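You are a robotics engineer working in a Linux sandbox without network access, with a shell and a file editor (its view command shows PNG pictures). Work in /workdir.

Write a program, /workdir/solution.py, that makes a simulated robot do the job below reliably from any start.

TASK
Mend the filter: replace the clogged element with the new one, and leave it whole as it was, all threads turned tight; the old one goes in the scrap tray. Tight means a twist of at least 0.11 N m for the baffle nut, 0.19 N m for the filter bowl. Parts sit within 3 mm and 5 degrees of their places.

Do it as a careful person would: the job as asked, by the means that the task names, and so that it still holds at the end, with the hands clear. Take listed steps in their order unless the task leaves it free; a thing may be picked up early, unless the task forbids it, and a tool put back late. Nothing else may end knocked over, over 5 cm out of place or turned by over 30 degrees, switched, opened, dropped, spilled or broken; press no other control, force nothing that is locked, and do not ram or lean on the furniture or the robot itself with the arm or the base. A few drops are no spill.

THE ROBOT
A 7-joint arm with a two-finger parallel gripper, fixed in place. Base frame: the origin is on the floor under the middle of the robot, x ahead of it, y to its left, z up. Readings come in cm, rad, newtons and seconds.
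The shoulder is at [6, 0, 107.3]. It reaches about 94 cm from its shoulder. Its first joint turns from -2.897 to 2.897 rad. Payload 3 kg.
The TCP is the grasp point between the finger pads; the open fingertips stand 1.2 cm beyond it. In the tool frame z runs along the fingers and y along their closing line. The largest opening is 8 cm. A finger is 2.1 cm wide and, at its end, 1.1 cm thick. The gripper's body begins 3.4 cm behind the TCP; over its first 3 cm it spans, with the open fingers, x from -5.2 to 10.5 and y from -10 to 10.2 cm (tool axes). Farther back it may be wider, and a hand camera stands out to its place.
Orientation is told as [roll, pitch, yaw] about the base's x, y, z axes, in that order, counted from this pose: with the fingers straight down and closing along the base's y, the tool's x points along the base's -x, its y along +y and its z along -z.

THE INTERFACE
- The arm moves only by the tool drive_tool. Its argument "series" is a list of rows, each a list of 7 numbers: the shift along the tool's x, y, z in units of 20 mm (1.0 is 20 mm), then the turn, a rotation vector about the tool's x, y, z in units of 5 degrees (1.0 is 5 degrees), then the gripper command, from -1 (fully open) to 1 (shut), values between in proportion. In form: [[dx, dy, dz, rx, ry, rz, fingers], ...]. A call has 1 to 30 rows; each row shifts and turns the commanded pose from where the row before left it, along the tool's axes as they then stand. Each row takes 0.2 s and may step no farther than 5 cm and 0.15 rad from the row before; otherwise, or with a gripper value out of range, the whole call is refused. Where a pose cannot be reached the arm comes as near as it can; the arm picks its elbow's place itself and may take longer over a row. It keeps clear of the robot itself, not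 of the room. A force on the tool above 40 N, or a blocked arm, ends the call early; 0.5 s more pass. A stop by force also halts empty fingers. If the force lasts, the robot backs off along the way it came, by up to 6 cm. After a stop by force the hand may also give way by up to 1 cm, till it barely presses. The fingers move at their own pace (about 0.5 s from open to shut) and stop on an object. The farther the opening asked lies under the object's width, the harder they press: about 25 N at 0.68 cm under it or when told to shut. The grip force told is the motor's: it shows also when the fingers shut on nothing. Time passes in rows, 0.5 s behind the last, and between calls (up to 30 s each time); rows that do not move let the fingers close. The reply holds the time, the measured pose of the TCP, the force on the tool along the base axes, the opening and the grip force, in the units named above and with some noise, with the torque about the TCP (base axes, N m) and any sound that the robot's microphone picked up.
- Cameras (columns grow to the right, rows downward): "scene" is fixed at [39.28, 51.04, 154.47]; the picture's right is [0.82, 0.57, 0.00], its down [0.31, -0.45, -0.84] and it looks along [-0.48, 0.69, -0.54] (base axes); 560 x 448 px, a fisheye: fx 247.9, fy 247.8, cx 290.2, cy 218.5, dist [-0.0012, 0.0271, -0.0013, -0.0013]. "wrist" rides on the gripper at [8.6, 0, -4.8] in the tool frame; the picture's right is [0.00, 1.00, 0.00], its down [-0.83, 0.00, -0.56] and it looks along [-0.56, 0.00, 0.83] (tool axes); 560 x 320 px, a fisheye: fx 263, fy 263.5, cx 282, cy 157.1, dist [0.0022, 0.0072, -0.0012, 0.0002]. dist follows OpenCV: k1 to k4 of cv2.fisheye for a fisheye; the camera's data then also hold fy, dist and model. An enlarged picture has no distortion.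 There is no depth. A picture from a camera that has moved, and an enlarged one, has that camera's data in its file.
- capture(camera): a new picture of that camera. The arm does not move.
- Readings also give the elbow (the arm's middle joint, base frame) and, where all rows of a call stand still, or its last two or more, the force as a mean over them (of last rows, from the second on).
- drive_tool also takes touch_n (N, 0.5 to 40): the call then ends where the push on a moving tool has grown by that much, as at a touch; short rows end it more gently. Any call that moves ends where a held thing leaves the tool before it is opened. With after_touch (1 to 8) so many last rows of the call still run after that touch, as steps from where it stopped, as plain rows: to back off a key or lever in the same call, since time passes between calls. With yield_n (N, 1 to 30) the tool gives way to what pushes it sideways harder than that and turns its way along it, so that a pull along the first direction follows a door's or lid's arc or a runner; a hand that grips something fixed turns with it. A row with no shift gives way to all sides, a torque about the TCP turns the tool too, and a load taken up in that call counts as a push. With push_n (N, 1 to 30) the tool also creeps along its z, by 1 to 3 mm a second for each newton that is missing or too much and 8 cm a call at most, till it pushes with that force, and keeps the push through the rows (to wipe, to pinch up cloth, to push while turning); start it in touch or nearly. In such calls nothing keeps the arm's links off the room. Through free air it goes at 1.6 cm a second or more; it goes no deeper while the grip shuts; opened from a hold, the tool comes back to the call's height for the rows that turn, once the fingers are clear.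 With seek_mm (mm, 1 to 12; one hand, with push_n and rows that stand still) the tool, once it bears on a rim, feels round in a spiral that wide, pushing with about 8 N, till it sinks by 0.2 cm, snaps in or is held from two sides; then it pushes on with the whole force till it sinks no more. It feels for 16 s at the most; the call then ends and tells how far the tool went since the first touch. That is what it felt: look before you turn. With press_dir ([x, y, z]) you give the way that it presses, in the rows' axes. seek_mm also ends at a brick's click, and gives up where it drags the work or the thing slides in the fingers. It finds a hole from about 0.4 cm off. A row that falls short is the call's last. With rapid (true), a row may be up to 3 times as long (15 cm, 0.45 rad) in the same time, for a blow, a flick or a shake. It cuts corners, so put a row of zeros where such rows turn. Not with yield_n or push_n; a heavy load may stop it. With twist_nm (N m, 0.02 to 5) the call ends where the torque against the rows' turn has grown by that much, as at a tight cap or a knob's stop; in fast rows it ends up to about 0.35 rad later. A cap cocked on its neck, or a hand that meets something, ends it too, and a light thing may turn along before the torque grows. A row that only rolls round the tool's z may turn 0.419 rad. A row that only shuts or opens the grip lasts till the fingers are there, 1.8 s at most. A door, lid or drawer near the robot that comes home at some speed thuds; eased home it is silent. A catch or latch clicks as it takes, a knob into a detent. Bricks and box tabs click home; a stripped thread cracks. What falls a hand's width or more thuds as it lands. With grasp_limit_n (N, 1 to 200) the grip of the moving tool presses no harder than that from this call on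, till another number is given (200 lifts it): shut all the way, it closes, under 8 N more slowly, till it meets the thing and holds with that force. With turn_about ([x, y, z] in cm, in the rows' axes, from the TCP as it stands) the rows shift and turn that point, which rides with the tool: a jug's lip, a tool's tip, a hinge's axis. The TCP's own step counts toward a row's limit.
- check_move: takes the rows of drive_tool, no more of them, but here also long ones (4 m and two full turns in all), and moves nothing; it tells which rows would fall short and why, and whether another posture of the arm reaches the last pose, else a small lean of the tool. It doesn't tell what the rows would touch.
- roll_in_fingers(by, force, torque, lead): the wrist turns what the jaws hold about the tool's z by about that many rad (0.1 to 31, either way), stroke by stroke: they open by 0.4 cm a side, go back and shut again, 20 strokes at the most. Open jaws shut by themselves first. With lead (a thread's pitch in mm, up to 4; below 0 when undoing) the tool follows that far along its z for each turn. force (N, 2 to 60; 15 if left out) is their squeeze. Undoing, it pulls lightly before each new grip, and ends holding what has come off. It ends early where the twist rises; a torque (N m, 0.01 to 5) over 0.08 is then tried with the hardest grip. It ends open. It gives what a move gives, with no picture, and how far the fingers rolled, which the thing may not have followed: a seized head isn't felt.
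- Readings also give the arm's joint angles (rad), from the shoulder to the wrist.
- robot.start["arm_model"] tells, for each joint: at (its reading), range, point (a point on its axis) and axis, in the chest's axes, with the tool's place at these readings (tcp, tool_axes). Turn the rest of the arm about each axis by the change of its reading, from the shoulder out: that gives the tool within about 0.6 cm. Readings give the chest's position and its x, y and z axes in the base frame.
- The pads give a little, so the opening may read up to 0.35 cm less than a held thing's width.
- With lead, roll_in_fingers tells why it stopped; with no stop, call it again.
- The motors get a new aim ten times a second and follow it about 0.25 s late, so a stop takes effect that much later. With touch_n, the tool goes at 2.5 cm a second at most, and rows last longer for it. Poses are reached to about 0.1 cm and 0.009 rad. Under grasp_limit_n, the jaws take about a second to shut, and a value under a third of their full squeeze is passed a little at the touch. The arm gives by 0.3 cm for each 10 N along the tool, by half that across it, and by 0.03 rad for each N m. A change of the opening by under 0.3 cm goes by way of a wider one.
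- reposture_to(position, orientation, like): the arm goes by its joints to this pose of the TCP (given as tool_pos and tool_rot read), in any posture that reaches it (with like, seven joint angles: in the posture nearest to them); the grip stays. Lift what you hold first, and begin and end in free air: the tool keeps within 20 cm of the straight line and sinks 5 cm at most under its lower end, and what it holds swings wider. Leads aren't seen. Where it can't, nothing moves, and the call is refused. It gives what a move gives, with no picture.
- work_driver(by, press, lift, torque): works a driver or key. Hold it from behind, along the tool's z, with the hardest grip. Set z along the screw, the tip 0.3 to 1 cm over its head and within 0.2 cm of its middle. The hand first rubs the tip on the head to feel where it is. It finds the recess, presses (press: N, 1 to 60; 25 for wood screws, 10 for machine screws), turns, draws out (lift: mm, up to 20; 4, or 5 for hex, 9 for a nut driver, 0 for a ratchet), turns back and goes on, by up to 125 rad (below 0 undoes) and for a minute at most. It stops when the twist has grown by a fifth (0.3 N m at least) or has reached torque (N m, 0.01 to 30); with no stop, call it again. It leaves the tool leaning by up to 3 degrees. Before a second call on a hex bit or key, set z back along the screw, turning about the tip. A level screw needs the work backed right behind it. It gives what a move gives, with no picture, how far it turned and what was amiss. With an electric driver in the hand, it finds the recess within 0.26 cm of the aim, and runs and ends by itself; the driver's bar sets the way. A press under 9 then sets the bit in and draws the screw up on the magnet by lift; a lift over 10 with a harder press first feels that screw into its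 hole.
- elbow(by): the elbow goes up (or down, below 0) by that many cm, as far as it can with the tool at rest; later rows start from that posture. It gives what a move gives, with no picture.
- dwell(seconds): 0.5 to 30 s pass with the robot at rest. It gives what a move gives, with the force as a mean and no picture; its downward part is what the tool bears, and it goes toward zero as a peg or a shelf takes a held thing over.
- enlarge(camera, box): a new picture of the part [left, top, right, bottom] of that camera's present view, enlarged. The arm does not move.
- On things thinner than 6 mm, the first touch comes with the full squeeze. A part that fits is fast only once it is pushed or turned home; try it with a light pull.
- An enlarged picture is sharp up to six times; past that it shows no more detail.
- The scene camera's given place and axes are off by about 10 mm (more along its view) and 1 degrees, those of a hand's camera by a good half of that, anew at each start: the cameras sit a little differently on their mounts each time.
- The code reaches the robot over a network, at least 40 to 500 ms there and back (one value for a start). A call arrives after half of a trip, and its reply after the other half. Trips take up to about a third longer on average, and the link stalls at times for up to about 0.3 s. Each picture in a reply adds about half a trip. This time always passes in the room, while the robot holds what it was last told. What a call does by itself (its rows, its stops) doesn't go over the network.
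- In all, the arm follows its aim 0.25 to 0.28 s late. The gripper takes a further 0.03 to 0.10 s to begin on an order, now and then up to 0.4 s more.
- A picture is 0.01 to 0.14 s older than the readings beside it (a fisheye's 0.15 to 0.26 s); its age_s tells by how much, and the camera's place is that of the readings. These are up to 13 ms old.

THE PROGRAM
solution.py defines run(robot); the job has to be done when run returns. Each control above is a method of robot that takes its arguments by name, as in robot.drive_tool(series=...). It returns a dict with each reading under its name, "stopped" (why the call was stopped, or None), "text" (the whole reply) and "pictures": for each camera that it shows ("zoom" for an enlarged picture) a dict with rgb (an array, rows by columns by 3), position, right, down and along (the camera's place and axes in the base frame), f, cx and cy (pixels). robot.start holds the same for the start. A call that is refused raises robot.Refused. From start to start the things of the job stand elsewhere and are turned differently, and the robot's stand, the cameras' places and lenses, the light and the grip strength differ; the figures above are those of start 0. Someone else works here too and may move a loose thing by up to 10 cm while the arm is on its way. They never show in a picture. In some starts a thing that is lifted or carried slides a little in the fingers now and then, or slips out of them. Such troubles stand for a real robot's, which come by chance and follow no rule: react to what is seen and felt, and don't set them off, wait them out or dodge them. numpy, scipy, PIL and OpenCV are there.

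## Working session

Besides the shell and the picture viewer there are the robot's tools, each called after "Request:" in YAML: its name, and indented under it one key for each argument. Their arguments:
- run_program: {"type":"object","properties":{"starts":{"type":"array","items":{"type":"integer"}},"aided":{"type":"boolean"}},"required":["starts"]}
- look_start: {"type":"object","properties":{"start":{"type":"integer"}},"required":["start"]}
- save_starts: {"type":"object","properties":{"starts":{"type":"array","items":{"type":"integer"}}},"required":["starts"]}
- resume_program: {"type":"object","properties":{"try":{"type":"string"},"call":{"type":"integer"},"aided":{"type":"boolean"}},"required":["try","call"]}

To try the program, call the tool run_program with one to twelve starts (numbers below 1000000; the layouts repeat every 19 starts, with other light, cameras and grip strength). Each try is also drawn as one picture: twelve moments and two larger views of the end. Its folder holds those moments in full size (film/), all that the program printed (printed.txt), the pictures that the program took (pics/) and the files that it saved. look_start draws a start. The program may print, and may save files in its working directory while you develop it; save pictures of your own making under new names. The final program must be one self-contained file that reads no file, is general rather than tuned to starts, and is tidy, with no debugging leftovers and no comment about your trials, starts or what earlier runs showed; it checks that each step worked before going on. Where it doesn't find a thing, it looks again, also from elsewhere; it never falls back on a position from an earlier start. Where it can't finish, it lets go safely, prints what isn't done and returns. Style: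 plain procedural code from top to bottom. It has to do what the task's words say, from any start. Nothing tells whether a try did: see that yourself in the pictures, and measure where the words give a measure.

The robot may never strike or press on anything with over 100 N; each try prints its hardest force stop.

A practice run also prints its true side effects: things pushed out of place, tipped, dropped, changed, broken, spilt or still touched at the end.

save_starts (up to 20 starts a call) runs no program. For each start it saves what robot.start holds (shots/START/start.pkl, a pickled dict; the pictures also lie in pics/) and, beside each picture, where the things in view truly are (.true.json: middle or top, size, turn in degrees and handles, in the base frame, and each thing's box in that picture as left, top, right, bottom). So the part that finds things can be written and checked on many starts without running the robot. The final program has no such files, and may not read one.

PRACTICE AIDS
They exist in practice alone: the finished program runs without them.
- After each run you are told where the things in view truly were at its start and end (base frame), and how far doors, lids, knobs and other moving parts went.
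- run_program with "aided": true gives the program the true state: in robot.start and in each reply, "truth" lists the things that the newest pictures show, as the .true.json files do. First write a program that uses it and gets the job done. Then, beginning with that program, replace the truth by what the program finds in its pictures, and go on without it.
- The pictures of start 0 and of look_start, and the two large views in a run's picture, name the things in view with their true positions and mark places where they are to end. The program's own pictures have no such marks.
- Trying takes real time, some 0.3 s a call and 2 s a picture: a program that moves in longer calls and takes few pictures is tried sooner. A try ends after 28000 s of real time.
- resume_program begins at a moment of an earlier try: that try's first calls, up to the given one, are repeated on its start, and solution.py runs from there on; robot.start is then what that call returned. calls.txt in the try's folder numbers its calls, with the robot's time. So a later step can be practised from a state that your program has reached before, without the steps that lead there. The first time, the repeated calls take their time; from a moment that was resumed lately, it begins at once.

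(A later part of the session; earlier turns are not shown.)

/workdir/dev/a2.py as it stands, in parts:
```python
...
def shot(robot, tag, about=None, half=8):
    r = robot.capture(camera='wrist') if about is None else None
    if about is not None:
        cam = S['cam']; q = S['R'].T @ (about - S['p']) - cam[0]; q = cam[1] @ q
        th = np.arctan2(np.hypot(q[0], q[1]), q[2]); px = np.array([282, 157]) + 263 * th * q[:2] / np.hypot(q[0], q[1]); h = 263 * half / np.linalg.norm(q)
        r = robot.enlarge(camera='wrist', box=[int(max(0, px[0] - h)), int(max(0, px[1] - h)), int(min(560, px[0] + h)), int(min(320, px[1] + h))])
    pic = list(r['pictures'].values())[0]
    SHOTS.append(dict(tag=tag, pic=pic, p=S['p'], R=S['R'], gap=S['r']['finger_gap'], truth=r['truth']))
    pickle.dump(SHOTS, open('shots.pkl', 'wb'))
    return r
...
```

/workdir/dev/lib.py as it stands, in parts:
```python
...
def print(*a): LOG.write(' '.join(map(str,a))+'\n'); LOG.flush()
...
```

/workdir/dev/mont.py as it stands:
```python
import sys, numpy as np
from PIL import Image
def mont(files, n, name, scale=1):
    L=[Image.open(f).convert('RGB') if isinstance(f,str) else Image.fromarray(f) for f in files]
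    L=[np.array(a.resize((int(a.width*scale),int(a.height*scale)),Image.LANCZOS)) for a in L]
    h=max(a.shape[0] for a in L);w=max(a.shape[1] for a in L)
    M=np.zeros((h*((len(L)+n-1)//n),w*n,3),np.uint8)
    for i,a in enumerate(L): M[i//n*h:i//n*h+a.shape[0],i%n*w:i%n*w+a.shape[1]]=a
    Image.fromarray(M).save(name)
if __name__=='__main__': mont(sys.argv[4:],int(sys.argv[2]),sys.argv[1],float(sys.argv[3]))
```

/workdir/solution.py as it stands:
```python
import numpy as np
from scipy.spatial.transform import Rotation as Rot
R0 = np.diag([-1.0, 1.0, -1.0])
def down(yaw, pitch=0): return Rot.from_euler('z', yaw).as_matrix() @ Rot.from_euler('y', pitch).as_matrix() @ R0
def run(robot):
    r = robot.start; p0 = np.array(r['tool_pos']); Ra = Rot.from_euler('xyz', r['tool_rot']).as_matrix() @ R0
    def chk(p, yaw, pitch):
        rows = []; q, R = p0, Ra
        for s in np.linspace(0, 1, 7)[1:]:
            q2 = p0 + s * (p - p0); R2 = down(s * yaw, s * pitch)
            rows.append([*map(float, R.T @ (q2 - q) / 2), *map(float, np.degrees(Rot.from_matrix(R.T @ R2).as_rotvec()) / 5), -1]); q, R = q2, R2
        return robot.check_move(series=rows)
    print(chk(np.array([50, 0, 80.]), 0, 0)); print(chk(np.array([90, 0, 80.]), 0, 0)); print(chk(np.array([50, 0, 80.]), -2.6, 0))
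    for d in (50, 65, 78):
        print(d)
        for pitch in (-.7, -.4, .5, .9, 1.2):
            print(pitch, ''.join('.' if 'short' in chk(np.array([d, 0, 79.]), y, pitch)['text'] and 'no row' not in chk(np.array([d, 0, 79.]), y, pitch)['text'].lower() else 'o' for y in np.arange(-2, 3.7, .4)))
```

View /workdir/pics/r.png

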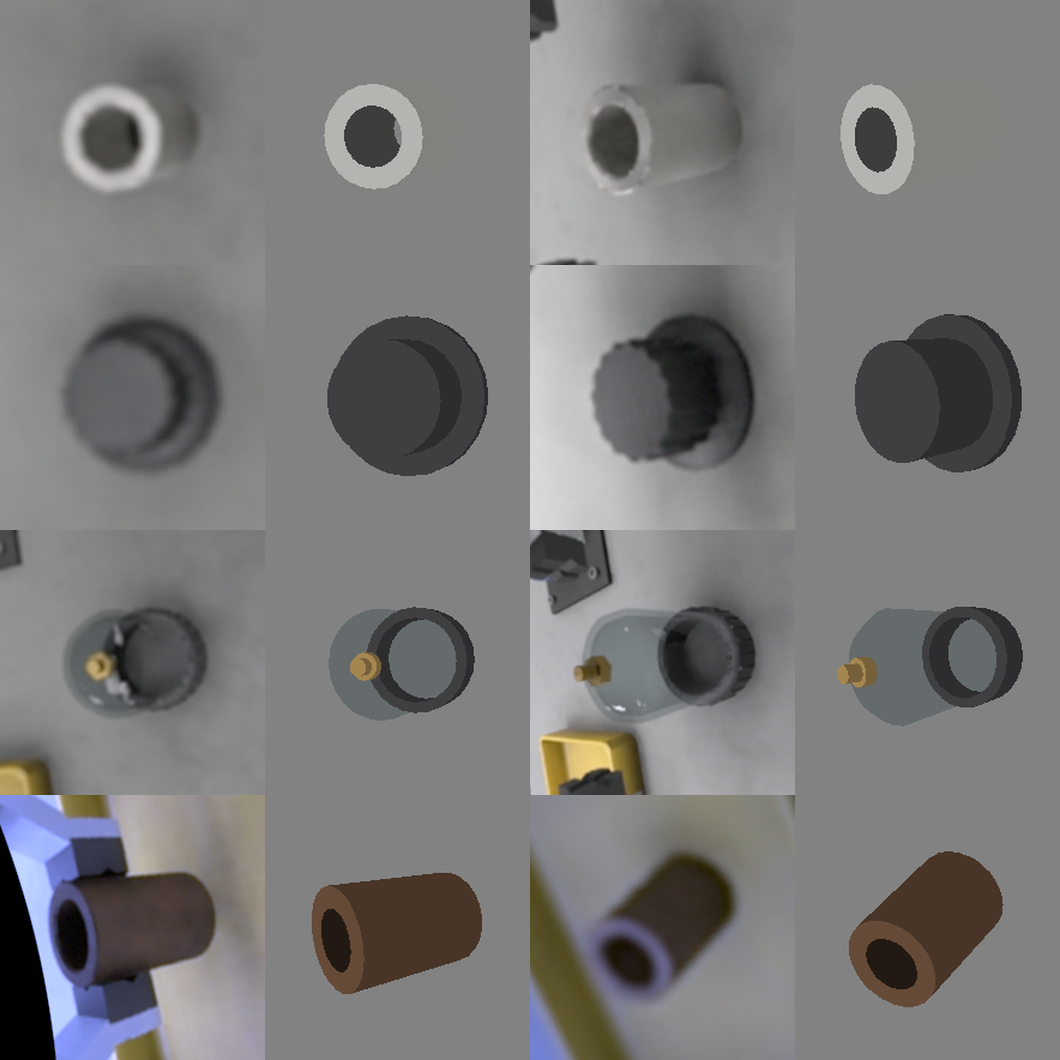

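```bash
mkdir -p /workdir/dev/src; cd /workdir/dev/src; cat > 1_head.py <<'E'
"""Mend the air filter: bowl and baffle nut off, old element to the tray, new one in, nut and bowl tight.

Lengths are in cm, angles in rad. Everything is found with the wrist camera, whose mount is first
calibrated on the four screws of the filter's base plate.
"""
import cv2
import numpy as np
from scipy.optimize import least_squares
from scipy.spatial.transform import Rotation

UP = np.array([0.0, 0.0, 1.0])
FLAT = np.array([1.0, 1.0, 0.0])
SHOULDER = np.array([6.0, 0.0, 107.3])
YAW_LOW, YAW_HIGH = -1.4, 2.6  # the wrist's stroke, counted from the arm's bearing

# Colours, as multiples of the bench's grey.
BLACK, WHITE, BROWN = np.array([0.36, 0.36, 0.38]), np.array([1.6, 1.6, 1.55]), np.array([0.7, 0.45, 0.3])
BRASS, GLASS = np.array([1.4, 1.05, 0.5]), np.array([0.7, 0.76, 0.77])

# The loose parts are bodies of revolution. "solids" and "glass" are their outlines as (radius, height over
# the foot), "grip" is the height at which they are held and "width" their width there, "seat" is the foot's
# height over the bench when fitted, "tilts" are the leans at which they can lie, "lead" is the thread's
# pitch and "tight" the twist to be felt at its end (N m).
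BOWL, NUT, OLD, NEW = "filter bowl", "baffle nut", "clogged element", "new element"
TUBE = dict(length=4.0, radius=1.4, width=2.75, grip=2.8, seat=5.6, tilts=(0, np.pi / 2))
SLEEVE, BORE = [(0.92, 0), (1.4, 0), (1.4, 4), (0.92, 4)], [(0.92, 4), (0.92, 0)]
PARTS = {
    BOWL: dict(length=9.2, radius=2.8, width=4.9, grip=6.2, seat=5.6, tilts=(0, 1.64), lead=0.2, tight=0.33,
               solids=[(BLACK, [(2.3, 0), (2.8, 0), (2.8, 1.9), (2.3, 1.9), (2.3, 0)]),
                       (BRASS, [(0, 8.1), (0.55, 8.1), (0.55, 8.6), (0.33, 8.6), (0.33, 9.2), (0, 9.2)])],
               glass=[(2.45, 1.9), (2.45, 7.0), (2.0, 7.8), (0.6, 8.1)]),
    NUT: dict(length=1.9, radius=1.7, width=2.35, grip=1.65, seat=9.6, tilts=(0, 1.87, np.pi), lead=0.1, tight=0.18,
              solids=[(BLACK, [(0, 0), (1.7, 0), (1.7, 0.3), (1.2, 0.3), (1.2, 1.9), (0, 1.9)])]),
    OLD: dict(TUBE, solids=[(BROWN, SLEEVE), (0.35 * BROWN, BORE)]),
    NEW: dict(TUBE, solids=[(WHITE, SLEEVE), (0.35 * WHITE, BORE)]),
}
THREAD = 0.6  # length of both threads
STUD_TOP = 10.3
SCREWS, SCREW_TOP = np.array([[-3.8, -5.8], [-3.8, 5.8], [3.8, 5.8], [3.8, -5.8]]), 1.1
TRAY = (6.0, 8.0, 3.0)  # half depth, half width, height

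arm = {}   # latest readings, commanded pose, camera mount, and what the hand holds
room = {}  # what has been found on the bench


class Setback(Exception):
    """A step did not work out; it may be tried again."""


# ---------------------------------------------------------------- geometry

def unit(v):
    return v / np.linalg.norm(v, axis=-1, keepdims=True)


def wrap(angle):
    return (angle + np.pi) % (2 * np.pi) - np.pi


def apart(a, b):
    """Distance as seen from above."""
    return np.linalg.norm((a - b) * FLAT, axis=-1)


def heading(yaw):
    """The level directions along and to the left of a yaw."""
    return np.array([[np.cos(yaw), np.sin(yaw), 0], [-np.sin(yaw), np.cos(yaw), 0]])


def bearing(point):
    return np.arctan2(point[1] - SHOULDER[1], point[0] - SHOULDER[0])


def across(axis):
    """Two directions square to an axis."""
    first = unit(np.cross(axis, [0.6, 0.8, 0.05]))
    return np.array([first, np.cross(axis, first)])


def lattice(centre, axes, half_a, half_b, step):
    a, b = (np.arange(-round(half / step), round(half / step) + 1) * step for half in (half_a, half_b))
    return centre + a[:, None, None] * axes[0] + b[None, :, None] * axes[1]


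def tool_axes(yaw, pitch=0.0, roll=0.0):
    """Fingers down at pitch 0; a positive pitch lifts the camera's side of the hand."""
    return Rotation.from_euler("xyz", [roll, pitch, yaw]).as_matrix() * [-1, 1, -1]


def wrist_yaw(yaw, point):
    """The same yaw, counted so that it lies in the last joint's range at that point."""
    middle = bearing(point) + 0.75
    return middle + wrap(yaw - middle)


def angles_of(point, axes):
    _, pitch, yaw = Rotation.from_matrix(axes * [-1, 1, -1]).as_euler("xyz")
    return wrist_yaw(yaw, point), pitch


def spokes(axis):
    turn = np.linspace(0, 2 * np.pi, 25)
    return np.c_[np.cos(turn), np.sin(turn)] @ across(axis)


def skin(name, foot, axis):
    """Points on a part's surface."""
    part = PARTS[name]
    outline = [point for _, line in part["solids"] for point in line] + part.get("glass", [])
    rim = spokes(axis)[::2]
    return np.concatenate([foot + height * axis + radius * rim for radius, height in outline])


def foot_height(name, axis):
    """Height of a part's foot over the surface that it rests on."""
    return -skin(name, np.zeros(3), axis)[:, 2].min()


def middle_of(name):
    foot, axis = room["parts"][name]
    return foot + axis * PARTS[name]["length"] / 2


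# ---------------------------------------------------------------- obstacles

def block(centre, yaw, half, top, radius=0.0, lean=0.0):
    """An obstacle that stands on the bench: a rectangle, grown by a radius, that may lean back."""
    return dict(centre=centre, axes=heading(yaw), half=np.array(half), top=top, radius=radius, lean=lean)


def filter_blocks():
    base, yaw = room["base"], room["yaw"]
    blocks = [block(base, yaw, (5, 7), SCREW_TOP), block(base, yaw, (3.1, 3.1), 5.7),
              block(base, yaw, (1.1, 5.8), 4.2), block(base, yaw, (0, 0), 6.5, 2.3),
              block(base, yaw, (0, 0), STUD_TOP, 1.0)]
    for name in room["fitted"]:
        part = PARTS[name]
        blocks.append(block(base, yaw, (0, 0), part["seat"] + part["length"], part["radius"]))
    return blocks


def obstacles(but=None):
    blocks = filter_blocks() + room["leaflet"]
    centre, yaw = room["tray"]
    for side in (-1, 1):
        blocks.append(block(centre + side * (TRAY[0] - 0.3) * heading(yaw)[0], yaw, (0.4, TRAY[1]), TRAY[2]))
        blocks.append(block(centre + side * (TRAY[1] - 0.3) * heading(yaw)[1], yaw, (TRAY[0], 0.4), TRAY[2]))
    for name, (foot, axis) in room["parts"].items():
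        if name != but:
            part = PARTS[name]
            top = skin(name, foot, axis)[:, 2].max() - room["base"][2]
            if abs(axis[2]) > 0.7:
                blocks.append(block(foot, 0, (0, 0), top, part["radius"]))
            else:
                half = (part["length"] / 2 + 0.3, part["radius"])
                blocks.append(block(middle_of(name), np.arctan2(axis[1], axis[0]), half, top))
    return blocks


def distance_to(blocks, points):
    nearest = np.full(points.shape[:-1], 99.0)
    height = points[..., 2] - room["base"][2]
    for b in blocks:
        local = (points - b["centre"]) @ b["axes"].T
        local[..., 0] -= b["lean"] * height
        beside = np.linalg.norm(np.maximum(np.abs(local) - b["half"], 0), axis=-1) - b["radius"]
        nearest = np.minimum(nearest, np.hypot(np.maximum(beside, 0), np.maximum(height - b["top"], 0)))
    return nearest


def in_tray(point, margin=0.0):
    centre, yaw = room["tray"]
    return bool(np.all(np.abs(heading(yaw) @ (point - centre)) < np.array(TRAY[:2]) - margin))


def floor_at(point):
    """Height of whatever bears a loose part there: bench, tray or base plate."""
    on_plate = np.all(np.abs(heading(room["yaw"]) @ (point - room["base"])) < (5, 7))
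    return room["base"][2] + (0.55 if on_plate or in_tray(point) else 0.0)


def inside_bench(point):
    """Distance from the bench's edge, below zero beyond it."""
    return cv2.pointPolygonTest(room["bench"], (float(point[0]), float(point[1])), True)


def finger_points(opening, side):
    """One finger, in the tool's axes."""
    return np.array([[x, side * (opening / 2 + y), z] for z, thick in ((1.2, 1.1), (0, 1.4), (-1.2, 1.8), (-3.4, 2.9))
                     for x in (-1.05, 0, 1.05) for y in (0, thick)])


def body_points():
    """The gripper's body and its camera, in the tool's axes."""
    points = []
    for back, front, half in ((-5.2, 3.2, 10.2), (3.2, 10.5, 3.0)):
        xs, ys = np.linspace(back, front, 7), np.linspace(-half, half, int(1.5 * half) + 1)
        points += [[x, y, z] for x in xs for y in ys for z in (-3.4, -6.5, -9.5)
                   if z == -3.4 or x in (back, front) or abs(y) == half]
    return np.array(points)


BODY = body_points()


def clearance(blocks, point, axes, opening):
    """Room that the hand has to spare at a pose: from the obstacles, and from the bench."""
    fingers = np.r_[finger_points(opening, 1), finger_points(opening, -1)]
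    inward = SHOULDER + 30 * UP - point
    inward = unit(inward - axes[:, 2] * (inward @ axes[:, 2]))
    wrist = point - np.outer([12, 17, 21, 21], axes[:, 2]) + np.outer([0, 0, 0, 8.8], inward)
    points = np.r_[point + fingers @ axes.T, point + BODY @ axes.T, wrist]
    margin = np.r_[np.full(len(fingers), 0.2), np.full(len(BODY), 0.5), 6, 6.5, 6.5, 8]
    return (distance_to(blocks, points) - margin).min(), (points[:, 2] - floor_at(point) - margin).min()


E
cat > 2_move.py <<'E'
# ---------------------------------------------------------------- moving

def note(reply):
    roll, pitch, yaw = reply["tool_rot"]
    arm.update(point=np.array(reply["tool_pos"], float), axes=tool_axes(yaw, pitch, roll), gap=reply["finger_gap"])
    return reply


def rows_for(poses, opening):
    """The rows that take the commanded pose through the given poses."""
    rows, (point, axes) = [], arm["aim"]
    for new_point, new_axes in poses:
        turn = np.degrees(Rotation.from_matrix(axes.T @ new_axes).as_rotvec())
        rows.append([*((new_point - point) @ axes / 2).tolist(), *(turn / 5).tolist(), float(1 - opening / 4)])
        point, axes = new_point, new_axes
    return rows


def drive(robot, poses, **options):
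    """One call of drive_tool. Keeps track of the commanded pose, and notices when a held part is lost."""
    reply = note(robot.drive_tool(series=rows_for(poses, arm["opening"]), **options))
    (start, _), (point, axes) = arm["aim"], poses[-1]
    stopped = reply["stopped"] or ""
    if "row's line" in stopped and np.linalg.norm(point - start) > 0.01:
        way = unit(point - start)
        point = start + way * (way @ (arm["point"] - start))
    elif stopped or np.linalg.norm(point - arm["point"]) > 0.7:
        point, axes = arm["point"], arm["axes"]
    elif "push_n" in options:
        point = point * FLAT + arm["point"] * UP
    elif np.linalg.norm(reply["wrist_force"]) < 2:
        point = point + 0.4 * (arm["point"] - point)
        axes = axes @ Rotation.from_rotvec(0.4 * Rotation.from_matrix(axes.T @ arm["axes"]).as_rotvec()).as_matrix()
    arm["aim"] = point, axes
    if arm["held"] and (arm["gap"] < 1.2 or "left the tool" in stopped):
        name, arm["held"] = arm["held"]["name"], None
        room["parts"][name] = arm["point"] * FLAT + room["base"] * UP, UP
        raise Setback(f"the {name} slipped out of the fingers")
    return reply


def line(begin, end, step, turn):
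    """Poses along a straight line between two (point, yaw, pitch)."""
    count = int(max(1, np.ceil(np.linalg.norm(end[0] - begin[0]) / step),
                    np.ceil(np.hypot(end[1] - begin[1], end[2] - begin[2]) / turn)))
    poses = []
    for share in np.arange(1, count + 1) / count:
        point, yaw, pitch = (a + share * (b - a) for a, b in zip(begin, end))
        poses.append((point, tool_axes(yaw, pitch)))
    return poses


def aim_now():
    return (arm["aim"][0], *angles_of(*arm["aim"]))


def move(robot, point, yaw=None, pitch=None, touch=None):
    """Move in a straight line. With touch (N), go gently and tell whether something was met."""
    begin = aim_now()
    end = (point, begin[1] if yaw is None else yaw, begin[2] if pitch is None else pitch)
    poses = line(begin, end, 0.3 if touch else 2.5 if arm["held"] else 4.0, 0.11)
    for first in range(0, len(poses), 30):
        stopped = drive(robot, poses[first:first + 30], **({"touch_n": touch} if touch else {}))["stopped"]
        if stopped and touch and "out of reach" not in stopped:
            return True
        if stopped:
            raise Setback(f"a move was stopped ({stopped})")
    return False


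def settle(robot, point, yaw, pitch=0.0):
    """Bring the tool to a nearby pose as exactly as the arm can."""
    for _ in range(5):
        move(robot, point, yaw, pitch)
        if apart(arm["point"], point) < 0.08:
            return


def set_fingers(robot, opening):
    if opening > 0:
        arm["held"] = None
    arm["opening"] = min(opening, 8.0)
    drive(robot, [arm["aim"]] * 3)


def spin(robot, angle, rise=0.0, rate=0.4, **options):
    """Turn the tool about its own axis, anticlockwise from above, while it rises."""
    point, axes = arm["aim"]
    count = int(max(1, np.ceil(abs(angle) / rate)))
    poses = [(point - axes[:, 2] * rise * share, axes @ Rotation.from_euler("z", -angle * share).as_matrix())
             for share in np.arange(1, count + 1) / count]
    return drive(robot, poses, **options)


def in_reach(robot, point, yaw, pitch):
    """Whether the arm gets to that pose, coming from above, with a little to spare."""
    if not -1.9 < yaw - bearing(point) < 3.5:
        return False
    above = (point + 6 * UP + heading(bearing(point))[0], yaw, pitch)
    poses = line(aim_now(), above, 15, 0.5) + [(above[0] - 6 * UP, tool_axes(yaw, pitch))]
    return "would fall short" not in robot.check_move(series=rows_for(poses, arm["opening"]))


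def travel(robot, point, yaw, pitch=0.0):
    """Go to a pose, over the obstacles but no higher than needed."""
    begin, blocks, held = aim_now(), obstacles(), arm["held"]
    path = [arm["aim"]] + line(begin, (point, yaw, pitch), 1.5, 0.15)
    level = room["base"][2] + 4.0
    for place, axes in path:
        while True:
            at = place * FLAT + level * UP
            spare = min(clearance(blocks, at, axes, max(arm["gap"], arm["opening"])))
            if held:
                load = skin(held["name"], at + axes @ held["foot"], axes @ held["axis"])
                spare = min(spare, distance_to(blocks, load).min() - 0.8, load[:, 2].min() - room["base"][2] - 1)
            if spare > 1.2:
                break
            level += 0.5
    if begin[0][2] < level - 0.2:
        move(robot, begin[0] * FLAT + level * UP)
    move(robot, point * FLAT + max(level, point[2]) * UP, yaw, pitch)
    if point[2] < level:
        move(robot, point)


E
cat > 3_see.py <<'E'
# ---------------------------------------------------------------- pictures

def place_camera(pic, mount=None):
    """Give a picture its camera's place and axes, from the tool's pose and the camera's mount."""
    offset, axes = mount or arm["mount"]
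    point, tool = pic["tool"]
    return dict(pic, eye=point + tool @ offset, axes=axes @ tool.T)


def bend(pic, angle):
    return np.polyval([*pic["dist"][::-1], 1], angle ** 2)


def project(pic, points):
    local = (points - pic["eye"]) @ pic["axes"].T
    if pic.get("model") == "fisheye":
        radius = np.maximum(np.hypot(local[..., 0], local[..., 1]), 1e-9)
        angle = np.arctan2(radius, local[..., 2])
        scale = angle * bend(pic, angle) / radius
    else:
        scale = 1 / np.maximum(local[..., 2], 1e-3)
    return local[..., :2] * scale[..., None] * [pic["f"], pic.get("fy", pic["f"])] + [pic["cx"], pic["cy"]]


def at_height(eye, rays, height):
    return eye + rays * ((height - eye[2]) / np.minimum(rays[..., 2:], -0.05))


def unproject(pic, pixels, height):
    """Where pixels of a fisheye picture lie on a level plane."""
    flat = (np.reshape(pixels, (-1, 2)) - [pic["cx"], pic["cy"]]) / [pic["f"], pic["fy"]]
    angle = radius = np.maximum(np.linalg.norm(flat, axis=1, keepdims=True), 1e-9)
    for _ in range(4):
        angle = radius / bend(pic, angle)
    return at_height(pic["eye"], np.c_[flat / radius * np.sin(angle), np.cos(angle)] @ pic["axes"], height)


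def resample(pic, layer, points):
    return cv2.remap(pic[layer], project(pic, points).astype(np.float32), None, cv2.INTER_LINEAR)


def cover(pic, points):
    """Mark the outline of a convex thing as not to be used."""
    cv2.fillConvexPoly(pic["valid"], cv2.convexHull(project(pic, points).round().astype(np.int32)), 0)


def prepare(raw):
    pic = place_camera(dict(raw, tool=(arm["point"], arm["axes"])))
    pic["log"] = np.log(raw["rgb"].astype(np.float32) + 10)
    pic["valid"] = np.ones(raw["rgb"].shape[:2], np.float32)
    if pic.get("model") == "fisheye":
        rows, columns = np.indices(pic["valid"].shape)
        pic["valid"][np.hypot(columns - pic["cx"], rows - pic["cy"]) > 1.05 * pic["f"]] = 0
        for side in (-1, 1):
            cover(pic, arm["point"] + finger_points(arm["gap"], side) @ arm["axes"].T)
    pic["valid"] = cv2.erode(pic["valid"], np.ones((7, 7)), borderValue=0)
    return pic


def look(robot, about=None, half=10.0):
    """A picture from the wrist at rest; with a point, an enlarged one of its surroundings."""
    drive(robot, [arm["aim"]])
    if about is None:
        return prepare(robot.capture(camera="wrist")["pictures"]["wrist"])
    lens = place_camera(dict(arm["lens"], tool=(arm["point"], arm["axes"])))
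    centre, size = project(lens, about), lens["f"] * half / np.linalg.norm(about - lens["eye"])
    limits = np.array(lens["rgb"].shape[1::-1])
    box = np.r_[np.clip(centre - size, 0, limits - 40), np.clip(centre + size, 40, limits)]
    return prepare(robot.enlarge(camera="wrist", box=box.astype(int).tolist())["pictures"]["zoom"])


def viewpoint(robot, target, height, turn=0.0, slant=0.4, pitch=0.0):
    """A pose from which the camera sees the target from that height, slanting by that much if in reach."""
    yaw = bearing(target) + turn
    for back in np.arange(0, 0.8, 0.1):
        eye = target + height * (UP - np.tan(slant) * heading(yaw)[0] - back * heading(bearing(target))[0])
        lean = pitch - 0.6 * back * np.cos(turn)
        point = eye - tool_axes(yaw, lean) @ arm["mount"][0]
        if in_reach(robot, point, yaw, lean):
            return point, yaw, lean
    raise Setback("no place to look from is in reach")


# ---------------------------------------------------------------- finding the bench and its fixed things

def blobs(pic, colour):
    """Outlines of the patches that stand out from grey in a colour, largest first."""
    red, green, blue = np.moveaxis(cv2.GaussianBlur(pic["log"], (0, 0), 1) - arm["grey"], 2, 0)
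    mask = (red - blue > 0.6) & (green - blue > 0.45) if colour == "yellow" else blue - red > 0.35
    mask = cv2.morphologyEx((mask * pic["valid"]).astype(np.uint8), cv2.MORPH_CLOSE, np.ones((5, 5)))
    outlines = cv2.findContours(mask, cv2.RETR_EXTERNAL, cv2.CHAIN_APPROX_NONE)[0]
    return sorted((o for o in outlines if cv2.contourArea(o) > 25), key=cv2.contourArea, reverse=True)


def footprint(pic, outline, bench):
    """Area and bounding rectangle of the tray that would show this outline on a bench of that height."""
    foot, rim = (cv2.convexHull(unproject(pic, outline, bench + h)[:, :2].astype(np.float32)) for h in (0, TRAY[2]))
    area, shape = cv2.intersectConvexConvex(foot, rim)
    return (area, cv2.minAreaRect(shape)) if area > 0 else (0, ((0, 0), (0, 0), 0))


def tray_in(pic, bench=None):
    """The tray's centre and yaw, or None. If the bench's height isn't given, the tray's size tells it."""
    for outline in blobs(pic, "yellow")[:3]:
        heights = pic["eye"][2] - np.arange(15, 70, 0.5) if bench is None else [bench]
        height = min(heights, key=lambda h: abs(footprint(pic, outline, h)[0] - 4 * TRAY[0] * TRAY[1]))
        centre, size, turn = footprint(pic, outline, height)[1]
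        if np.abs(np.sort(size) / 2 - TRAY[:2]).max() < 0.9:
            return np.array([*centre, height]), np.radians(turn + 90 * (size[0] > size[1]))
    return None


def screws_in(pic, centre, yaw, span):
    """Corner numbers, pixels and places of the base plate's screws, if three or more show; else None."""
    step = 0.04
    points = lattice(centre + SCREW_TOP * UP, heading(0), 11, 11, step)
    radius = np.linalg.norm(lattice(0, np.eye(2), 0.7, 0.7, step), axis=2)
    ring = cv2.GaussianBlur(((radius > 0.25) & (radius < 0.5)).astype(np.float32), (0, 0), 1.2)
    fit = cv2.matchTemplate(np.exp(resample(pic, "log", points)).mean(2), ring, cv2.TM_CCOEFF_NORMED)
    peaks = np.argwhere((fit == cv2.dilate(fit, np.ones((25, 25)))) & (fit > 0.55))
    if len(peaks) < 3:
        return None
    quality, places = fit[tuple(peaks.T)], points[tuple((peaks + len(ring) // 2).T)]
    seen, pattern = places[:, 0] + 1j * places[:, 1], SCREWS @ [1, 1j]
    best, result = 1.9, None
    for first, second in np.argwhere(np.abs(np.abs(seen[:, None] - seen) / 11.6 - 1) < 0.15):
        for a, b in ((0, 1), (3, 2)):
            turn = (seen[second] - seen[first]) / (pattern[b] - pattern[a])
            misses = np.abs((seen[first] + (pattern - pattern[a]) * turn)[:, None] - seen)
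            corners = np.flatnonzero(misses.min(1) < 0.35)
            which = misses.argmin(1)[corners]
            if len(corners) >= 3 and abs(wrap(np.angle(turn) - yaw)) < span and quality[which].sum() > best:
                best, result = quality[which].sum(), (corners, project(pic, places[which]), places[which])
    return result


def search_filter(robot):
    """Sweep over the bench until a blue head shows that has the base plate's screws round it."""
    start, radius = arm["point"], np.clip(apart(arm["point"], SHOULDER), 40, 55)
    for swing in (None, 0, 0.5, -0.5, 1.0, -1.0, 1.6, -1.6):
        if swing is not None:
            turn = np.clip(bearing(start) + swing, -2.4, 2.4)
            for azimuth in np.linspace(bearing(arm["point"]), turn, 4)[1:]:
                move(robot, SHOULDER * FLAT + radius * heading(azimuth)[0] + (start[2] + 3) * UP, azimuth, 0)
        tray = tray_in(look(robot))
        if tray is None:
            continue
        move(robot, *viewpoint(robot, tray[0], 45, slant=0.55))
        pic = look(robot)
        tray = tray_in(pic) or tray
        for outline in blobs(pic, "blue")[:6]:
            patch = unproject(pic, outline, tray[0][2] + 4)
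            centre = (patch.min(0) + patch.max(0)) / 2 - 4 * UP
            if apart(centre, tray[0]) > 55 or not 2 < apart(patch, centre).max() < 9:
                continue
            move(robot, *viewpoint(robot, centre, 40))
            near = look(robot, centre, 12)
            screws = screws_in(near, centre, bearing(centre), np.pi / 2)
            if screws:
                room["tray"] = tray
                return near, screws
    raise Setback("the filter was not found")


def calibrate(robot, pic, screws):
    """Solve for the filter's place and the camera's mount from the screws in views from several sides."""
    corners, _, places = screws
    pattern = np.c_[SCREWS[corners] @ [1, 1j], np.ones(len(corners))]
    turn, centre = np.linalg.lstsq(pattern, places[:, 0] + 1j * places[:, 1], rcond=None)[0]
    guess = np.r_[centre.real, centre.imag, places[0, 2] - SCREW_TOP, np.angle(turn), np.zeros(6)]
    views, (offset, axes) = [(pic, screws)], arm["mount"]

    def mount(x):
        return offset + x[4:7], Rotation.from_rotvec(x[7:]).as_matrix() @ axes

    def errors(x):
        heads = x[:3] + SCREWS @ heading(x[3]) + SCREW_TOP * UP
        misses = [(project(place_camera(view, mount(x)), heads[which]) - pixels).ravel() / view["f"] * 1000
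                  for view, (which, pixels, _) in views]
        return np.concatenate(misses + [x[4:7] / 1.0, x[7:] / 0.015])

    for height, turn, slant, pitch in ((32, 0, 0.5, -0.3), (29, 1.5, 0.15, 0.3), (27, 2.9, 0.35, 0),
                                       (25, 1.5, 0.35, 0), (25, 0, 0.35, 0), (25, -1.4, 0.35, 0),
                                       (30, 0.8, 0.3, -0.1), (30, -0.8, 0.3, 0.2)):
        guess = least_squares(errors, guess, loss="soft_l1", x_scale="jac").x
        arm["mount"] = mount(guess)
        move(robot, *viewpoint(robot, guess[:3], height, turn, slant, pitch))
        pic = look(robot, guess[:3] + SCREW_TOP * UP, 9.5)
        screws = screws_in(pic, guess[:3], guess[3], 0.3)
        if screws:
            views.append((pic, screws))
        if len(views) == 7:
            break
    guess = least_squares(errors, guess, loss="soft_l1", x_scale="jac").x
    if len(views) < 5 or np.median(np.abs(errors(guess))) > 2:
        raise Setback("the filter could not be measured")
    arm["mount"] = mount(guess)
    room.update(base=guess[:3], yaw=guess[3])


def bench_in(pic):
    """The outline of the plain surface round the filter."""
    step = 0.5
    points = lattice(room["base"], heading(0), 55, 55, step)
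    shade = cv2.GaussianBlur(resample(pic, "log", points), (0, 0), 0.8)
    rough = cv2.morphologyEx(shade, cv2.MORPH_GRADIENT, np.ones((3, 3))).max(2)
    plain = ((rough < 0.1) & (resample(pic, "valid", points) > 0.9)).astype(np.uint8)
    patches = cv2.connectedComponents(cv2.erode(plain, np.ones((5, 5))), connectivity=4)[1]
    near = patches[(apart(points, room["base"]) < 18) & (patches > 0)]
    if not near.size:
        raise Setback("the bench was not made out")
    surface = cv2.dilate((patches == np.bincount(near).argmax()).astype(np.uint8), np.ones((7, 7)))
    return cv2.convexHull(points[surface > 0][:, :2].astype(np.float32))


def leaflet_in(pic):
    """The leaflet that leans behind the filter, found by its long bright lower edge, as a list of obstacles."""
    best, found = 0.08, []
    for yaw in room["yaw"] + np.arange(-0.4, 0.41, 0.015):
        points = lattice(room["base"] + 24 * heading(yaw)[0], heading(yaw), 17, 50, 0.25)
        shade, valid = resample(pic, "log", points).mean(2), resample(pic, "valid", points) > 0.9
        rise = np.clip(shade[3:] - shade[:-3], -0.25, 0.25) * valid[3:] * valid[:-3]
        _, score, _, (column, row) = cv2.minMaxLoc(cv2.blur(rise, (168, 3), borderType=cv2.BORDER_CONSTANT))
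        if score > best:
            edge = points[row + 1, column]
            best, found = score, [block(edge + 9.5 * heading(yaw)[0], yaw, (9.8, 22.5), 27, lean=0.48)]
    return found


def survey(robot):
    """Find the filter, the bench's edges, the leaflet and the tray."""
    calibrate(robot, *search_filter(robot))
    move(robot, *viewpoint(robot, room["base"], 46, slant=0.58))
    pic = look(robot)
    room.update(bench=bench_in(pic), leaflet=leaflet_in(pic), tray=tray_in(pic, room["base"][2]) or room["tray"])


def find_tray(robot):
    for height, turn in ((26, 0), (40, 0), (40, 1.2), (46, -1.2)):
        travel(robot, *viewpoint(robot, room["tray"][0], height, turn))
        tray = tray_in(look(robot), room["base"][2])
        if tray:
            room["tray"] = tray
            return
    raise Setback("the scrap tray was not found")


# ---------------------------------------------------------------- finding the loose parts

def draw(name, foot, axis, eye, centre, half, step):
    """How a part looks from the eye, on the lattice through the centre that faces the eye."""
    ray, size, rim = unit(centre - eye), round(half / step), spokes(axis)
    frame = across(ray)[::-1].T

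    def pixels(points):
        to = points - eye
        return (16 * (to @ frame * ((centre - eye) @ ray) / (to @ ray)[..., None] / step + size)).astype(np.int32)

    image, faces = np.ones((2 * size + 1, 2 * size + 1, 3), np.float32), []
    if "glass" in PARTS[name]:
        shell = np.concatenate([foot + height * axis + radius * rim for radius, height in PARTS[name]["glass"]])
        cv2.fillConvexPoly(image, cv2.convexHull(pixels(shell)), GLASS.tolist(), shift=4)
    for colour, outline in PARTS[name]["solids"]:
        for (r0, h0), (r1, h1) in zip(outline, outline[1:]):
            low, high = foot + h0 * axis + r0 * rim, foot + h1 * axis + r1 * rim
            quads = np.stack([low[:-1], low[1:], high[1:], high[:-1]], 1)
            normals = unit((h1 - h0) * unit(rim[1:] + rim[:-1]) - (r1 - r0) * axis)
            to = quads.mean(1) - eye
            front = (to * normals).sum(1) < 0
            faces += zip(np.linalg.norm(to[front], axis=1), pixels(quads[front]),
                         colour * (0.62 + 0.38 * normals[front, 2:]))
    for _, quad, colour in sorted(faces, key=lambda face: -face[0]):
        cv2.fillConvexPoly(image, quad, colour.tolist(), shift=4)
    return image


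def edges(image, blur):
    """Gradients of brightness and hue in a logarithmic image, with the strong ones levelled."""
    layers = cv2.GaussianBlur(np.dstack([image.mean(2), 0.7 * (image[..., 0] - image[..., 2])]), (0, 0), blur)
    slopes = np.dstack(np.gradient(layers, axis=(0, 1))) * 3 * blur
    return (slopes / np.sqrt((slopes ** 2).sum(2, keepdims=True) + 0.2 ** 2)).astype(np.float32)


def match(pic, name, place, axes, reach, step, floor=None):
    """Of a part's given leans, the one that fits best within reach of a place: (score, foot, axis)."""
    part, eye = PARTS[name], pic["eye"]
    floor = floor_at(place) if floor is None else floor
    half = np.hypot(part["length"] / 2, part["radius"]) * 1.15 + 0.5
    size, ray = round(half / step), unit(place - eye)
    points = lattice(place, across(ray), half + reach, half + reach, step)
    valid = cv2.erode(resample(pic, "valid", points), np.ones((5, 5)))
    seen = edges(resample(pic, "log", points), 1.3) * valid[..., None]
    energy, best = (seen ** 2).sum(2), (0.0, place, UP)
    if (energy > 0.25).sum() * step < 4:
        return best
    blur = np.hypot(1.3, np.linalg.norm(place - eye) / pic["f"] / step)
    for axis in axes:
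        to_foot = -axis * part["length"] / 2
        level = floor + foot_height(name, axis) - to_foot[2]
        image = draw(name, at_height(eye, ray, level) + to_foot, axis, eye, place, half, step)
        model = edges(np.log(image + 0.08), blur)
        weight = (model ** 2).sum(2)
        region = cv2.dilate((image != 1).any(2).astype(np.float32), np.ones((7, 7)))
        shown = np.maximum(cv2.matchTemplate(valid, weight, cv2.TM_CCORR), 0.6 * weight.sum())
        found = np.maximum(cv2.matchTemplate(energy, region, cv2.TM_CCORR), 0.5 * shown)
        scores = cv2.matchTemplate(seen, model, cv2.TM_CCORR) / np.sqrt(shown * found)
        _, score, _, (column, row) = cv2.minMaxLoc(scores)
        if score > best[0]:
            best = score, at_height(eye, unit(points[row + size, column + size] - eye), level) + to_foot, axis
    return best


def leans(tilt, yaws):
    if np.sin(tilt) < 0.1:
        return [np.cos(tilt) * UP]
    return [np.cos(tilt) * UP + np.sin(tilt) * heading(yaw)[0] for yaw in yaws]


def refine(pic, name, foot, axis):
    for spread, reach, step in ((0.3, 0.9, 0.08), (0.08, 0.3, 0.05)):
        yaws = np.arctan2(axis[1], axis[0]) + np.linspace(-spread, spread, 7)
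        place = foot + axis * PARTS[name]["length"] / 2
        score, foot, axis = match(pic, name, place, leans(np.arccos(axis[2]), yaws), reach, step)
    return score, foot, axis


def part_in(pic, name, centre, radius):
    """The pose (foot, axis) of a loose part that a picture shows within a radius of a point, or None."""
    part, bench = PARTS[name], room["base"][2]
    pic = dict(pic, valid=pic["valid"].copy())
    for b in filter_blocks()[1:]:
        rim = b["centre"] + np.array([[-1, -1], [-1, 1], [1, 1], [1, -1]]) * b["half"] @ b["axes"]
        rim = (rim[:, None] + b["radius"] * spokes(UP)).reshape(-1, 3)
        cover(pic, np.r_[rim + max(b["top"] - 4.5, 0.6) * UP, rim + b["top"] * UP])
    others = filter_blocks()[1:] + room["leaflet"]

    def possible(place, margin):
        return inside_bench(place) > margin and distance_to(others, place[None])[0] > margin

    rough, pitch = [], 7.0 if radius > 5 else 2 * radius + 1
    for place in lattice(centre * FLAT + (bench + part["radius"]) * UP, heading(0), radius, radius, pitch).reshape(-1, 3):
        pixel = project(pic, place)
        if (apart(place, centre) < radius + 3 and inside_bench(place) > -4 and apart(place, pic["eye"]) < 55
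                and np.all(np.abs(pixel - [pic["cx"], pic["cy"]]) < (pic["cx"] + 20, pic["cy"] + 20))):
            for tilt in part["tilts"]:
                yaws = np.arange(0, np.pi if name in (OLD, NEW) else 2 * np.pi, np.pi / 9)
                rough.append(match(pic, name, place, leans(tilt, yaws), 0.65 * pitch + 1, 0.1 + part["radius"] / 28))
    rough = [fit for fit in rough if fit[0] > 0.3 and possible(fit[1] + fit[2] * part["length"] / 2, 0.3)]
    fits = [refine(pic, name, foot, axis) for _, foot, axis in sorted(rough, key=lambda fit: -fit[0])[:6]]
    score, foot, axis = max(fits, key=lambda fit: fit[0], default=(0, None, None))
    return (foot, axis) if score > 0.55 else None


def locate(robot, name):
    """Look for a loose part where it was last, then all over the bench from several sides."""
    base, (ahead, left) = room["base"], heading(room["yaw"])
    last = room["parts"].get(name, (base,))[0] * FLAT + base * UP
    set_fingers(robot, 8)
    for target, height, turn in ((last, 28, 0), (last, 36, 1.5), (base - 8 * ahead, 42, 0), (base, 38, -1.4),
                                 (base, 38, 2.9), (base + 28 * left, 38, 0), (base - 28 * left, 38, 0)):
        travel(robot, *viewpoint(robot, target, height, turn))
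        pic = look(robot)
        pose = part_in(pic, name, target, 4) or part_in(pic, name, target, 30)
        if pose and apart(pose[0], target) > 8:
            travel(robot, *viewpoint(robot, pose[0] * FLAT + base * UP, 26, turn))
            pose = part_in(look(robot), name, pose[0], 4)
        if pose:
            room["parts"][name] = pose
            return True
    room["parts"].pop(name, None)
    return False


E
cat > 4_job.py <<'E'
# ---------------------------------------------------------------- picking and placing

PITCHES = np.arange(-9, 14) * 0.09


def stretch(point, axes):
    """Roughly how far the wrist is from the shoulder at a pose."""
    inward = SHOULDER - point
    wrist = point - 20.7 * axes[:, 2] + 8.8 * unit(inward - axes[:, 2] * (inward @ axes[:, 2]))
    return np.linalg.norm(wrist - SHOULDER)


def strain(point, yaw, pitch):
    """A cost for poses that are far out or near the end of the last joint."""
    return max(0, stretch(point, tool_axes(yaw, pitch)) - 68) * 0.1 + 0.03 * abs(yaw - bearing(point) - 0.3)


def first_in_reach(robot, options):
    """The cheapest of the (cost, point, yaw, pitch, ...) that the arm can reach."""
    for option in sorted(options, key=lambda option: option[0])[:40]:
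        if in_reach(robot, *option[1:4]):
            return option[1:]
    return None


def plan_grasp(robot, name):
    """A clear grasp (point, yaw, pitch, opening); for a lying part, one from which it can be stood up."""
    part, (foot, axis), blocks = PARTS[name], room["parts"][name], obstacles(but=name)
    lying = abs(axis[2]) < 0.7
    if lying:
        turns = [(side + turn, abs(turn)) for side in (0, np.pi) for turn in (0, 0.35, -0.35)]
        turns += [(np.pi / 2, 2.0), (-np.pi / 2, 2.0)] * (part["length"] < 6)
    else:
        turns = [(turn, 0) for turn in np.arange(0, 2 * np.pi, np.pi / 12)]
    standing = [pitch for pitch in PITCHES
                if clearance([], room["base"] + 50 * FLAT + (part["grip"] + 0.3) * UP, tool_axes(np.pi / 2, pitch), 8)[1] > 0]
    options = []
    for turn, cost in turns:
        yaw = wrist_yaw(turn + (np.arctan2(axis[1], axis[0]) if lying else bearing(foot)), foot)
        for pitch in PITCHES[1::2] if axis[2] > 0.7 else PITCHES:
            axes = tool_axes(yaw, pitch)
            point = foot + axis * (part["grip"] + 0.3 * (axis @ axes[:, 2] > -0.99))
            if cost == 2.0 or axis[2] < -0.7:
                point = middle_of(name)
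            point[2] = max(point[2], floor_at(point) + 0.35 + 1.2 * np.cos(pitch) + 1.05 * abs(np.sin(pitch)))
            opening = min(8.0, 2 * np.abs((skin(name, foot, axis) - point) @ axes[:, 1]).max() + 1.8)
            beside, below = clearance(blocks, point, axes, opening)
            if min(beside, below) <= 0 or stretch(point, axes) > 73:
                continue
            if axis[2] > 0.7:
                effort = 0.6 * (abs(pitch) > 0.01) + 0.5 * abs(pitch)
            else:
                upright = pitch - np.arctan2(axis @ heading(yaw)[0], axis[2])
                effort = 2 * np.abs(upright - np.array(standing)).min() + 0.25 * (pitch ** 2 + min(upright ** 2, 2))
            options.append((cost + effort + strain(point, yaw, pitch) + 0.4 * max(0, 1.5 - beside) ** 2,
                            point, yaw, pitch, opening))
    grasp = first_in_reach(robot, options)
    if grasp is None:
        raise Setback(f"there is no way to grasp the {name} where it lies")
    return grasp


def still_there(robot, name):
    """Look at a part from close by and update its pose. Tells how far it is from where it was thought to be."""
    before, (_, axis) = middle_of(name), room["parts"][name]
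    pose = part_in(look(robot), name, before, 1.5)
    if pose is None:
        return np.inf
    room["parts"][name] = pose
    return apart(middle_of(name), before) + 2 * np.linalg.norm(np.cross(axis, pose[1])) + (axis[2] * pose[1][2] < -0.5)


def take_hold(robot, name, foot, axis):
    """Shut the fingers on a part that is between them. Tells whether they hold it."""
    set_fingers(robot, 0)
    if not PARTS[name]["width"] - 0.7 < arm["gap"] < PARTS[name]["width"] + 1.5:
        return False
    room["parts"].pop(name, None)
    arm["held"] = dict(name=name, foot=(foot - arm["point"]) @ arm["axes"] * [1, 0, 1], axis=axis @ arm["axes"])
    return True


def pick(robot, name):
    """Find a loose part and take it, looking again on the way down in case it has been moved."""
    shift = np.inf
    for _ in range(8):
        if shift > 3 and not locate(robot, name):
            raise Setback(f"the {name} was not found")
        point, yaw, pitch, opening = plan_grasp(robot, name)
        rise = skin(name, *room["parts"][name])[:, 2].max() + 3.2 - point[2]
        before = middle_of(name)
        travel(robot, point + (rise + 2) * UP, yaw, pitch)
        set_fingers(robot, opening)
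        move(robot, point + rise * UP)
        shift = still_there(robot, name)
        if shift > 0.7:
            continue
        point = point + (middle_of(name) - before) * FLAT
        settle(robot, point + rise * UP, yaw, pitch)
        shift = np.inf if move(robot, point, touch=4) else still_there(robot, name)
        if shift < 0.45:
            if take_hold(robot, name, *room["parts"][name]):
                move(robot, arm["aim"][0] + 1.5 * UP, touch=10)
                return
            shift = np.inf
            set_fingers(robot, opening)
        move(robot, point + rise * UP)
    raise Setback(f"the {name} could not be grasped")


def free_places():
    """Open places on the bench near the filter, the best first."""
    points = lattice(room["base"], heading(room["yaw"]), 24, 24, 2.0).reshape(-1, 3)
    edge = np.array([inside_bench(point) for point in points])
    space = np.minimum(distance_to(obstacles(), points), edge - 4) * [not in_tray(point) for point in points]
    merit = np.minimum(space, 9) - 0.15 * apart(points, room["base"]) - 0.5 * np.maximum(apart(points, SHOULDER) - 66, 0)
    return [points[i] for i in np.argsort(-merit) if space[i] > 3.5]


def put_down(robot, places):
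    """Set the held part down at the first place that will do, as nearly upright as the hand can bring it."""
    held, blocks = arm["held"], obstacles()
    name, opening = held["name"], min(8.0, arm["gap"] + 2.2)
    for place in places[:12]:
        options = []
        for yaw in bearing(place) + np.arange(-1.5, 3.3, 0.3):
            for pitch in PITCHES:
                axes = tool_axes(yaw, pitch)
                axis = axes @ held["axis"]
                foot = place * FLAT + (floor_at(place) + foot_height(name, axis)) * UP
                point = foot - axes @ held["foot"]
                beside, below = clearance(blocks, point, axes, opening)
                if beside > 0.3 and below > -0.4 and stretch(point, axes) < 73:
                    cost = 3 * np.arccos(np.clip(axis[2], -1, 1)) + 0.4 * max(0, 2 - beside) + strain(point, yaw, pitch)
                    options.append((cost + 0.05 * abs(yaw - aim_now()[1]), point - min(below, 0) * UP, yaw, pitch,
                                    foot, below))
        plan = first_in_reach(robot, options)
        if plan:
            break
    else:
        raise Setback(f"there is no place to put the {name} down")
    point, yaw, pitch, foot, below = plan
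    travel(robot, point + 3 * UP, yaw, pitch)
    move(robot, point - np.clip(below, 0, 0.6) * UP, touch=2.5)
    set_fingers(robot, arm["gap"] + 0.6)
    set_fingers(robot, opening)
    room["parts"][name] = foot * FLAT + floor_at(foot) * UP, UP
    move(robot, arm["aim"][0] + 4 * UP)


def fetch(robot, name):
    """End with a part upright in an upright hand; one that lies or is awkward to get is stood in the open first."""
    for _ in range(5):
        pick(robot, name)
        if arm["held"]["axis"][2] < -0.99 and arm["axes"][2, 2] < -0.99:
            return
        put_down(robot, free_places())
    raise Setback(f"the {name} could not be stood up")


# ---------------------------------------------------------------- work on the filter

def grip_point(name, above=0.0):
    return room["base"] + (PARTS[name]["seat"] + PARTS[name]["grip"] + above) * UP


def regrip(robot, name, turn, above):
    """Open, turn the wrist, centre on the filter's axis and shut. Tells whether the part is in the fingers."""
    yaw = bearing(room["base"]) + turn
    set_fingers(robot, PARTS[name]["width"] + 1.6)
    spin(robot, yaw - aim_now()[1])
    settle(robot, grip_point(name, above), yaw)
    return take_hold(robot, name, room["base"] + (PARTS[name]["seat"] + above) * UP, UP)


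def reach_for_fitted(robot, name, turn):
    """Bring the open fingers down round a part on the filter."""
    yaw, part = bearing(room["base"]) + turn, PARTS[name]
    over = grip_point(name, part["length"] - part["grip"] + 3)
    travel(robot, over + 2 * UP, yaw)
    set_fingers(robot, 2 * part["radius"] + 2)
    settle(robot, over, yaw)
    if move(robot, grip_point(name), touch=6):
        raise Setback(f"the fingers met something on their way to the {name}")


def is_fast(robot):
    """Pull lightly at the held part. If it comes along, it stays 0.6 cm higher."""
    point = arm["aim"][0]
    for _ in range(3):
        if move(robot, arm["aim"][0] + 0.2 * UP, touch=5) or arm["force"][2] < -4:
            move(robot, point)
            return True
    return False


def unscrew(robot, name):
    """Turn a part off its thread and end holding it. Tells whether it was there at all."""
    stroke = YAW_HIGH - YAW_LOW
    rise = PARTS[name]["lead"] * stroke / (2 * np.pi)
    for count in range(20):
        if not regrip(robot, name, YAW_LOW, min(count * rise, THREAD)):
            return False
        move(robot, arm["aim"][0] + 0.08 * UP)
        spin(robot, stroke, rise, twist_nm=1.0)
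        if not is_fast(robot):
            return True
    raise Setback(f"the {name} does not come off")


def tighten(robot, name):
    """Turn on in small steps. Tells whether the wanted twist was felt twice."""
    felt = 0
    for _ in range(14):
        felt += spin(robot, -0.05)["moment"][2] > PARTS[name]["tight"]
        if felt == 2:
            return True
    return False


def lower_onto_filter(robot, name, above):
    """Bring the held part over the filter's axis and down until it bears, at about that height over its seat."""
    yaw = bearing(room["base"]) + (YAW_HIGH if "lead" in PARTS[name] else 0)
    point = room["base"] + (PARTS[name]["seat"] + above) * UP - tool_axes(yaw) @ arm["held"]["foot"]
    top = max(b["top"] for b in filter_blocks())
    over = point + (top + 2.2 - PARTS[name]["seat"] - above) * UP
    travel(robot, over, yaw)
    settle(robot, over, yaw)
    if over[2] - point[2] > 3:
        if move(robot, point + 2 * UP, touch=3):
            raise Setback(f"the {name} caught on the filter")
        settle(robot, point + 2 * UP, yaw)
    if not move(robot, point - 0.8 * UP, touch=3):
        raise Setback(f"the {name} did not meet its seat")


def take_off(robot, name):
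    """Take a part off the filter and set it down: the old element in the tray, the others on the bench."""
    if name not in room["fitted"]:
        if locate(robot, name):
            return
        room["fitted"].append(name)
    if name == OLD:
        find_tray(robot)
    reach_for_fitted(robot, name, 0 if name == OLD else YAW_LOW)
    if not (regrip(robot, name, 0, 0) if name == OLD else unscrew(robot, name)):
        room["fitted"].remove(name)
        raise Setback(f"the {name} is not on the filter")
    room["fitted"].remove(name)
    top = room["base"][2] + max(b["top"] for b in filter_blocks())
    if move(robot, arm["aim"][0] * FLAT + (top + 1.5 - arm["held"]["foot"] @ arm["axes"][2]) * UP, touch=12):
        room["fitted"].append(name)
        raise Setback(f"the {name} caught on its way up")
    put_down(robot, [room["tray"][0]] if name == OLD else free_places())


def scrap(robot, name):
    """See that the old element is in the tray, and bring it there if it is not."""
    for _ in range(4):
        find_tray(robot)
        if not locate(robot, name):
            raise Setback(f"the {name} was not found")
        if in_tray(middle_of(name), 0.8):
            return
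        pick(robot, name)
        put_down(robot, [room["tray"][0]])
    raise Setback(f"the {name} does not stay in the tray")


def off_seat(robot, name):
    """How far a part on the filter seems to be from its seat, in two views; infinite if it isn't seen there."""
    foot, misses = room["base"] + PARTS[name]["seat"] * UP, []
    middle = foot + PARTS[name]["length"] / 2 * UP
    for turn in (0, 1.5):
        travel(robot, *viewpoint(robot, middle, 17, turn, 0.6))
        score, seen, _ = match(look(robot), name, middle, [UP], 1.8, 0.05, floor=foot[2])
        misses.append(apart(seen, foot) if score > 0.35 else np.inf)
    return np.mean(misses)


def fit_element(robot, name):
    """Put the new element over the stud and see that it is down on its seat."""
    if name in room["parts"] and apart(room["parts"][name][0], room["base"]) < 3 and off_seat(robot, name) < 2:
        del room["parts"][name]
    else:
        fetch(robot, name)
        lower_onto_filter(robot, name, 0)
    room["fitted"].append(name)
    set_fingers(robot, 4.8)
    for turn in (1.5, 0, 1.5, None):
        if off_seat(robot, name) < 0.25:
            return
        if turn is not None:
            reach_for_fitted(robot, name, turn)
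            if not regrip(robot, name, turn, 0.3):
                break
            move(robot, grip_point(name, -1.2), touch=5)
            set_fingers(robot, 4.8)
    room["fitted"].remove(name)
    room["parts"][name] = room["base"], UP
    raise Setback(f"the {name} is not on its seat")


def screw_on(robot, name):
    """Start a part on its thread, run it down and turn it tight."""
    part, stroke = PARTS[name], YAW_HIGH - YAW_LOW
    fetch(robot, name)
    lower_onto_filter(robot, name, THREAD)
    for _ in range(3):
        drive(robot, [arm["aim"]] * 3, push_n=6, seek_mm=4)
        spin(robot, bearing(room["base"]) + YAW_LOW - aim_now()[1], rate=0.3, push_n=4, twist_nm=0.15)
        if is_fast(robot):
            break
        move(robot, arm["aim"][0] + 1.5 * UP)
        lower_onto_filter(robot, name, THREAD)
    else:
        raise Setback(f"the {name} does not take its thread")
    room["fitted"].append(name)
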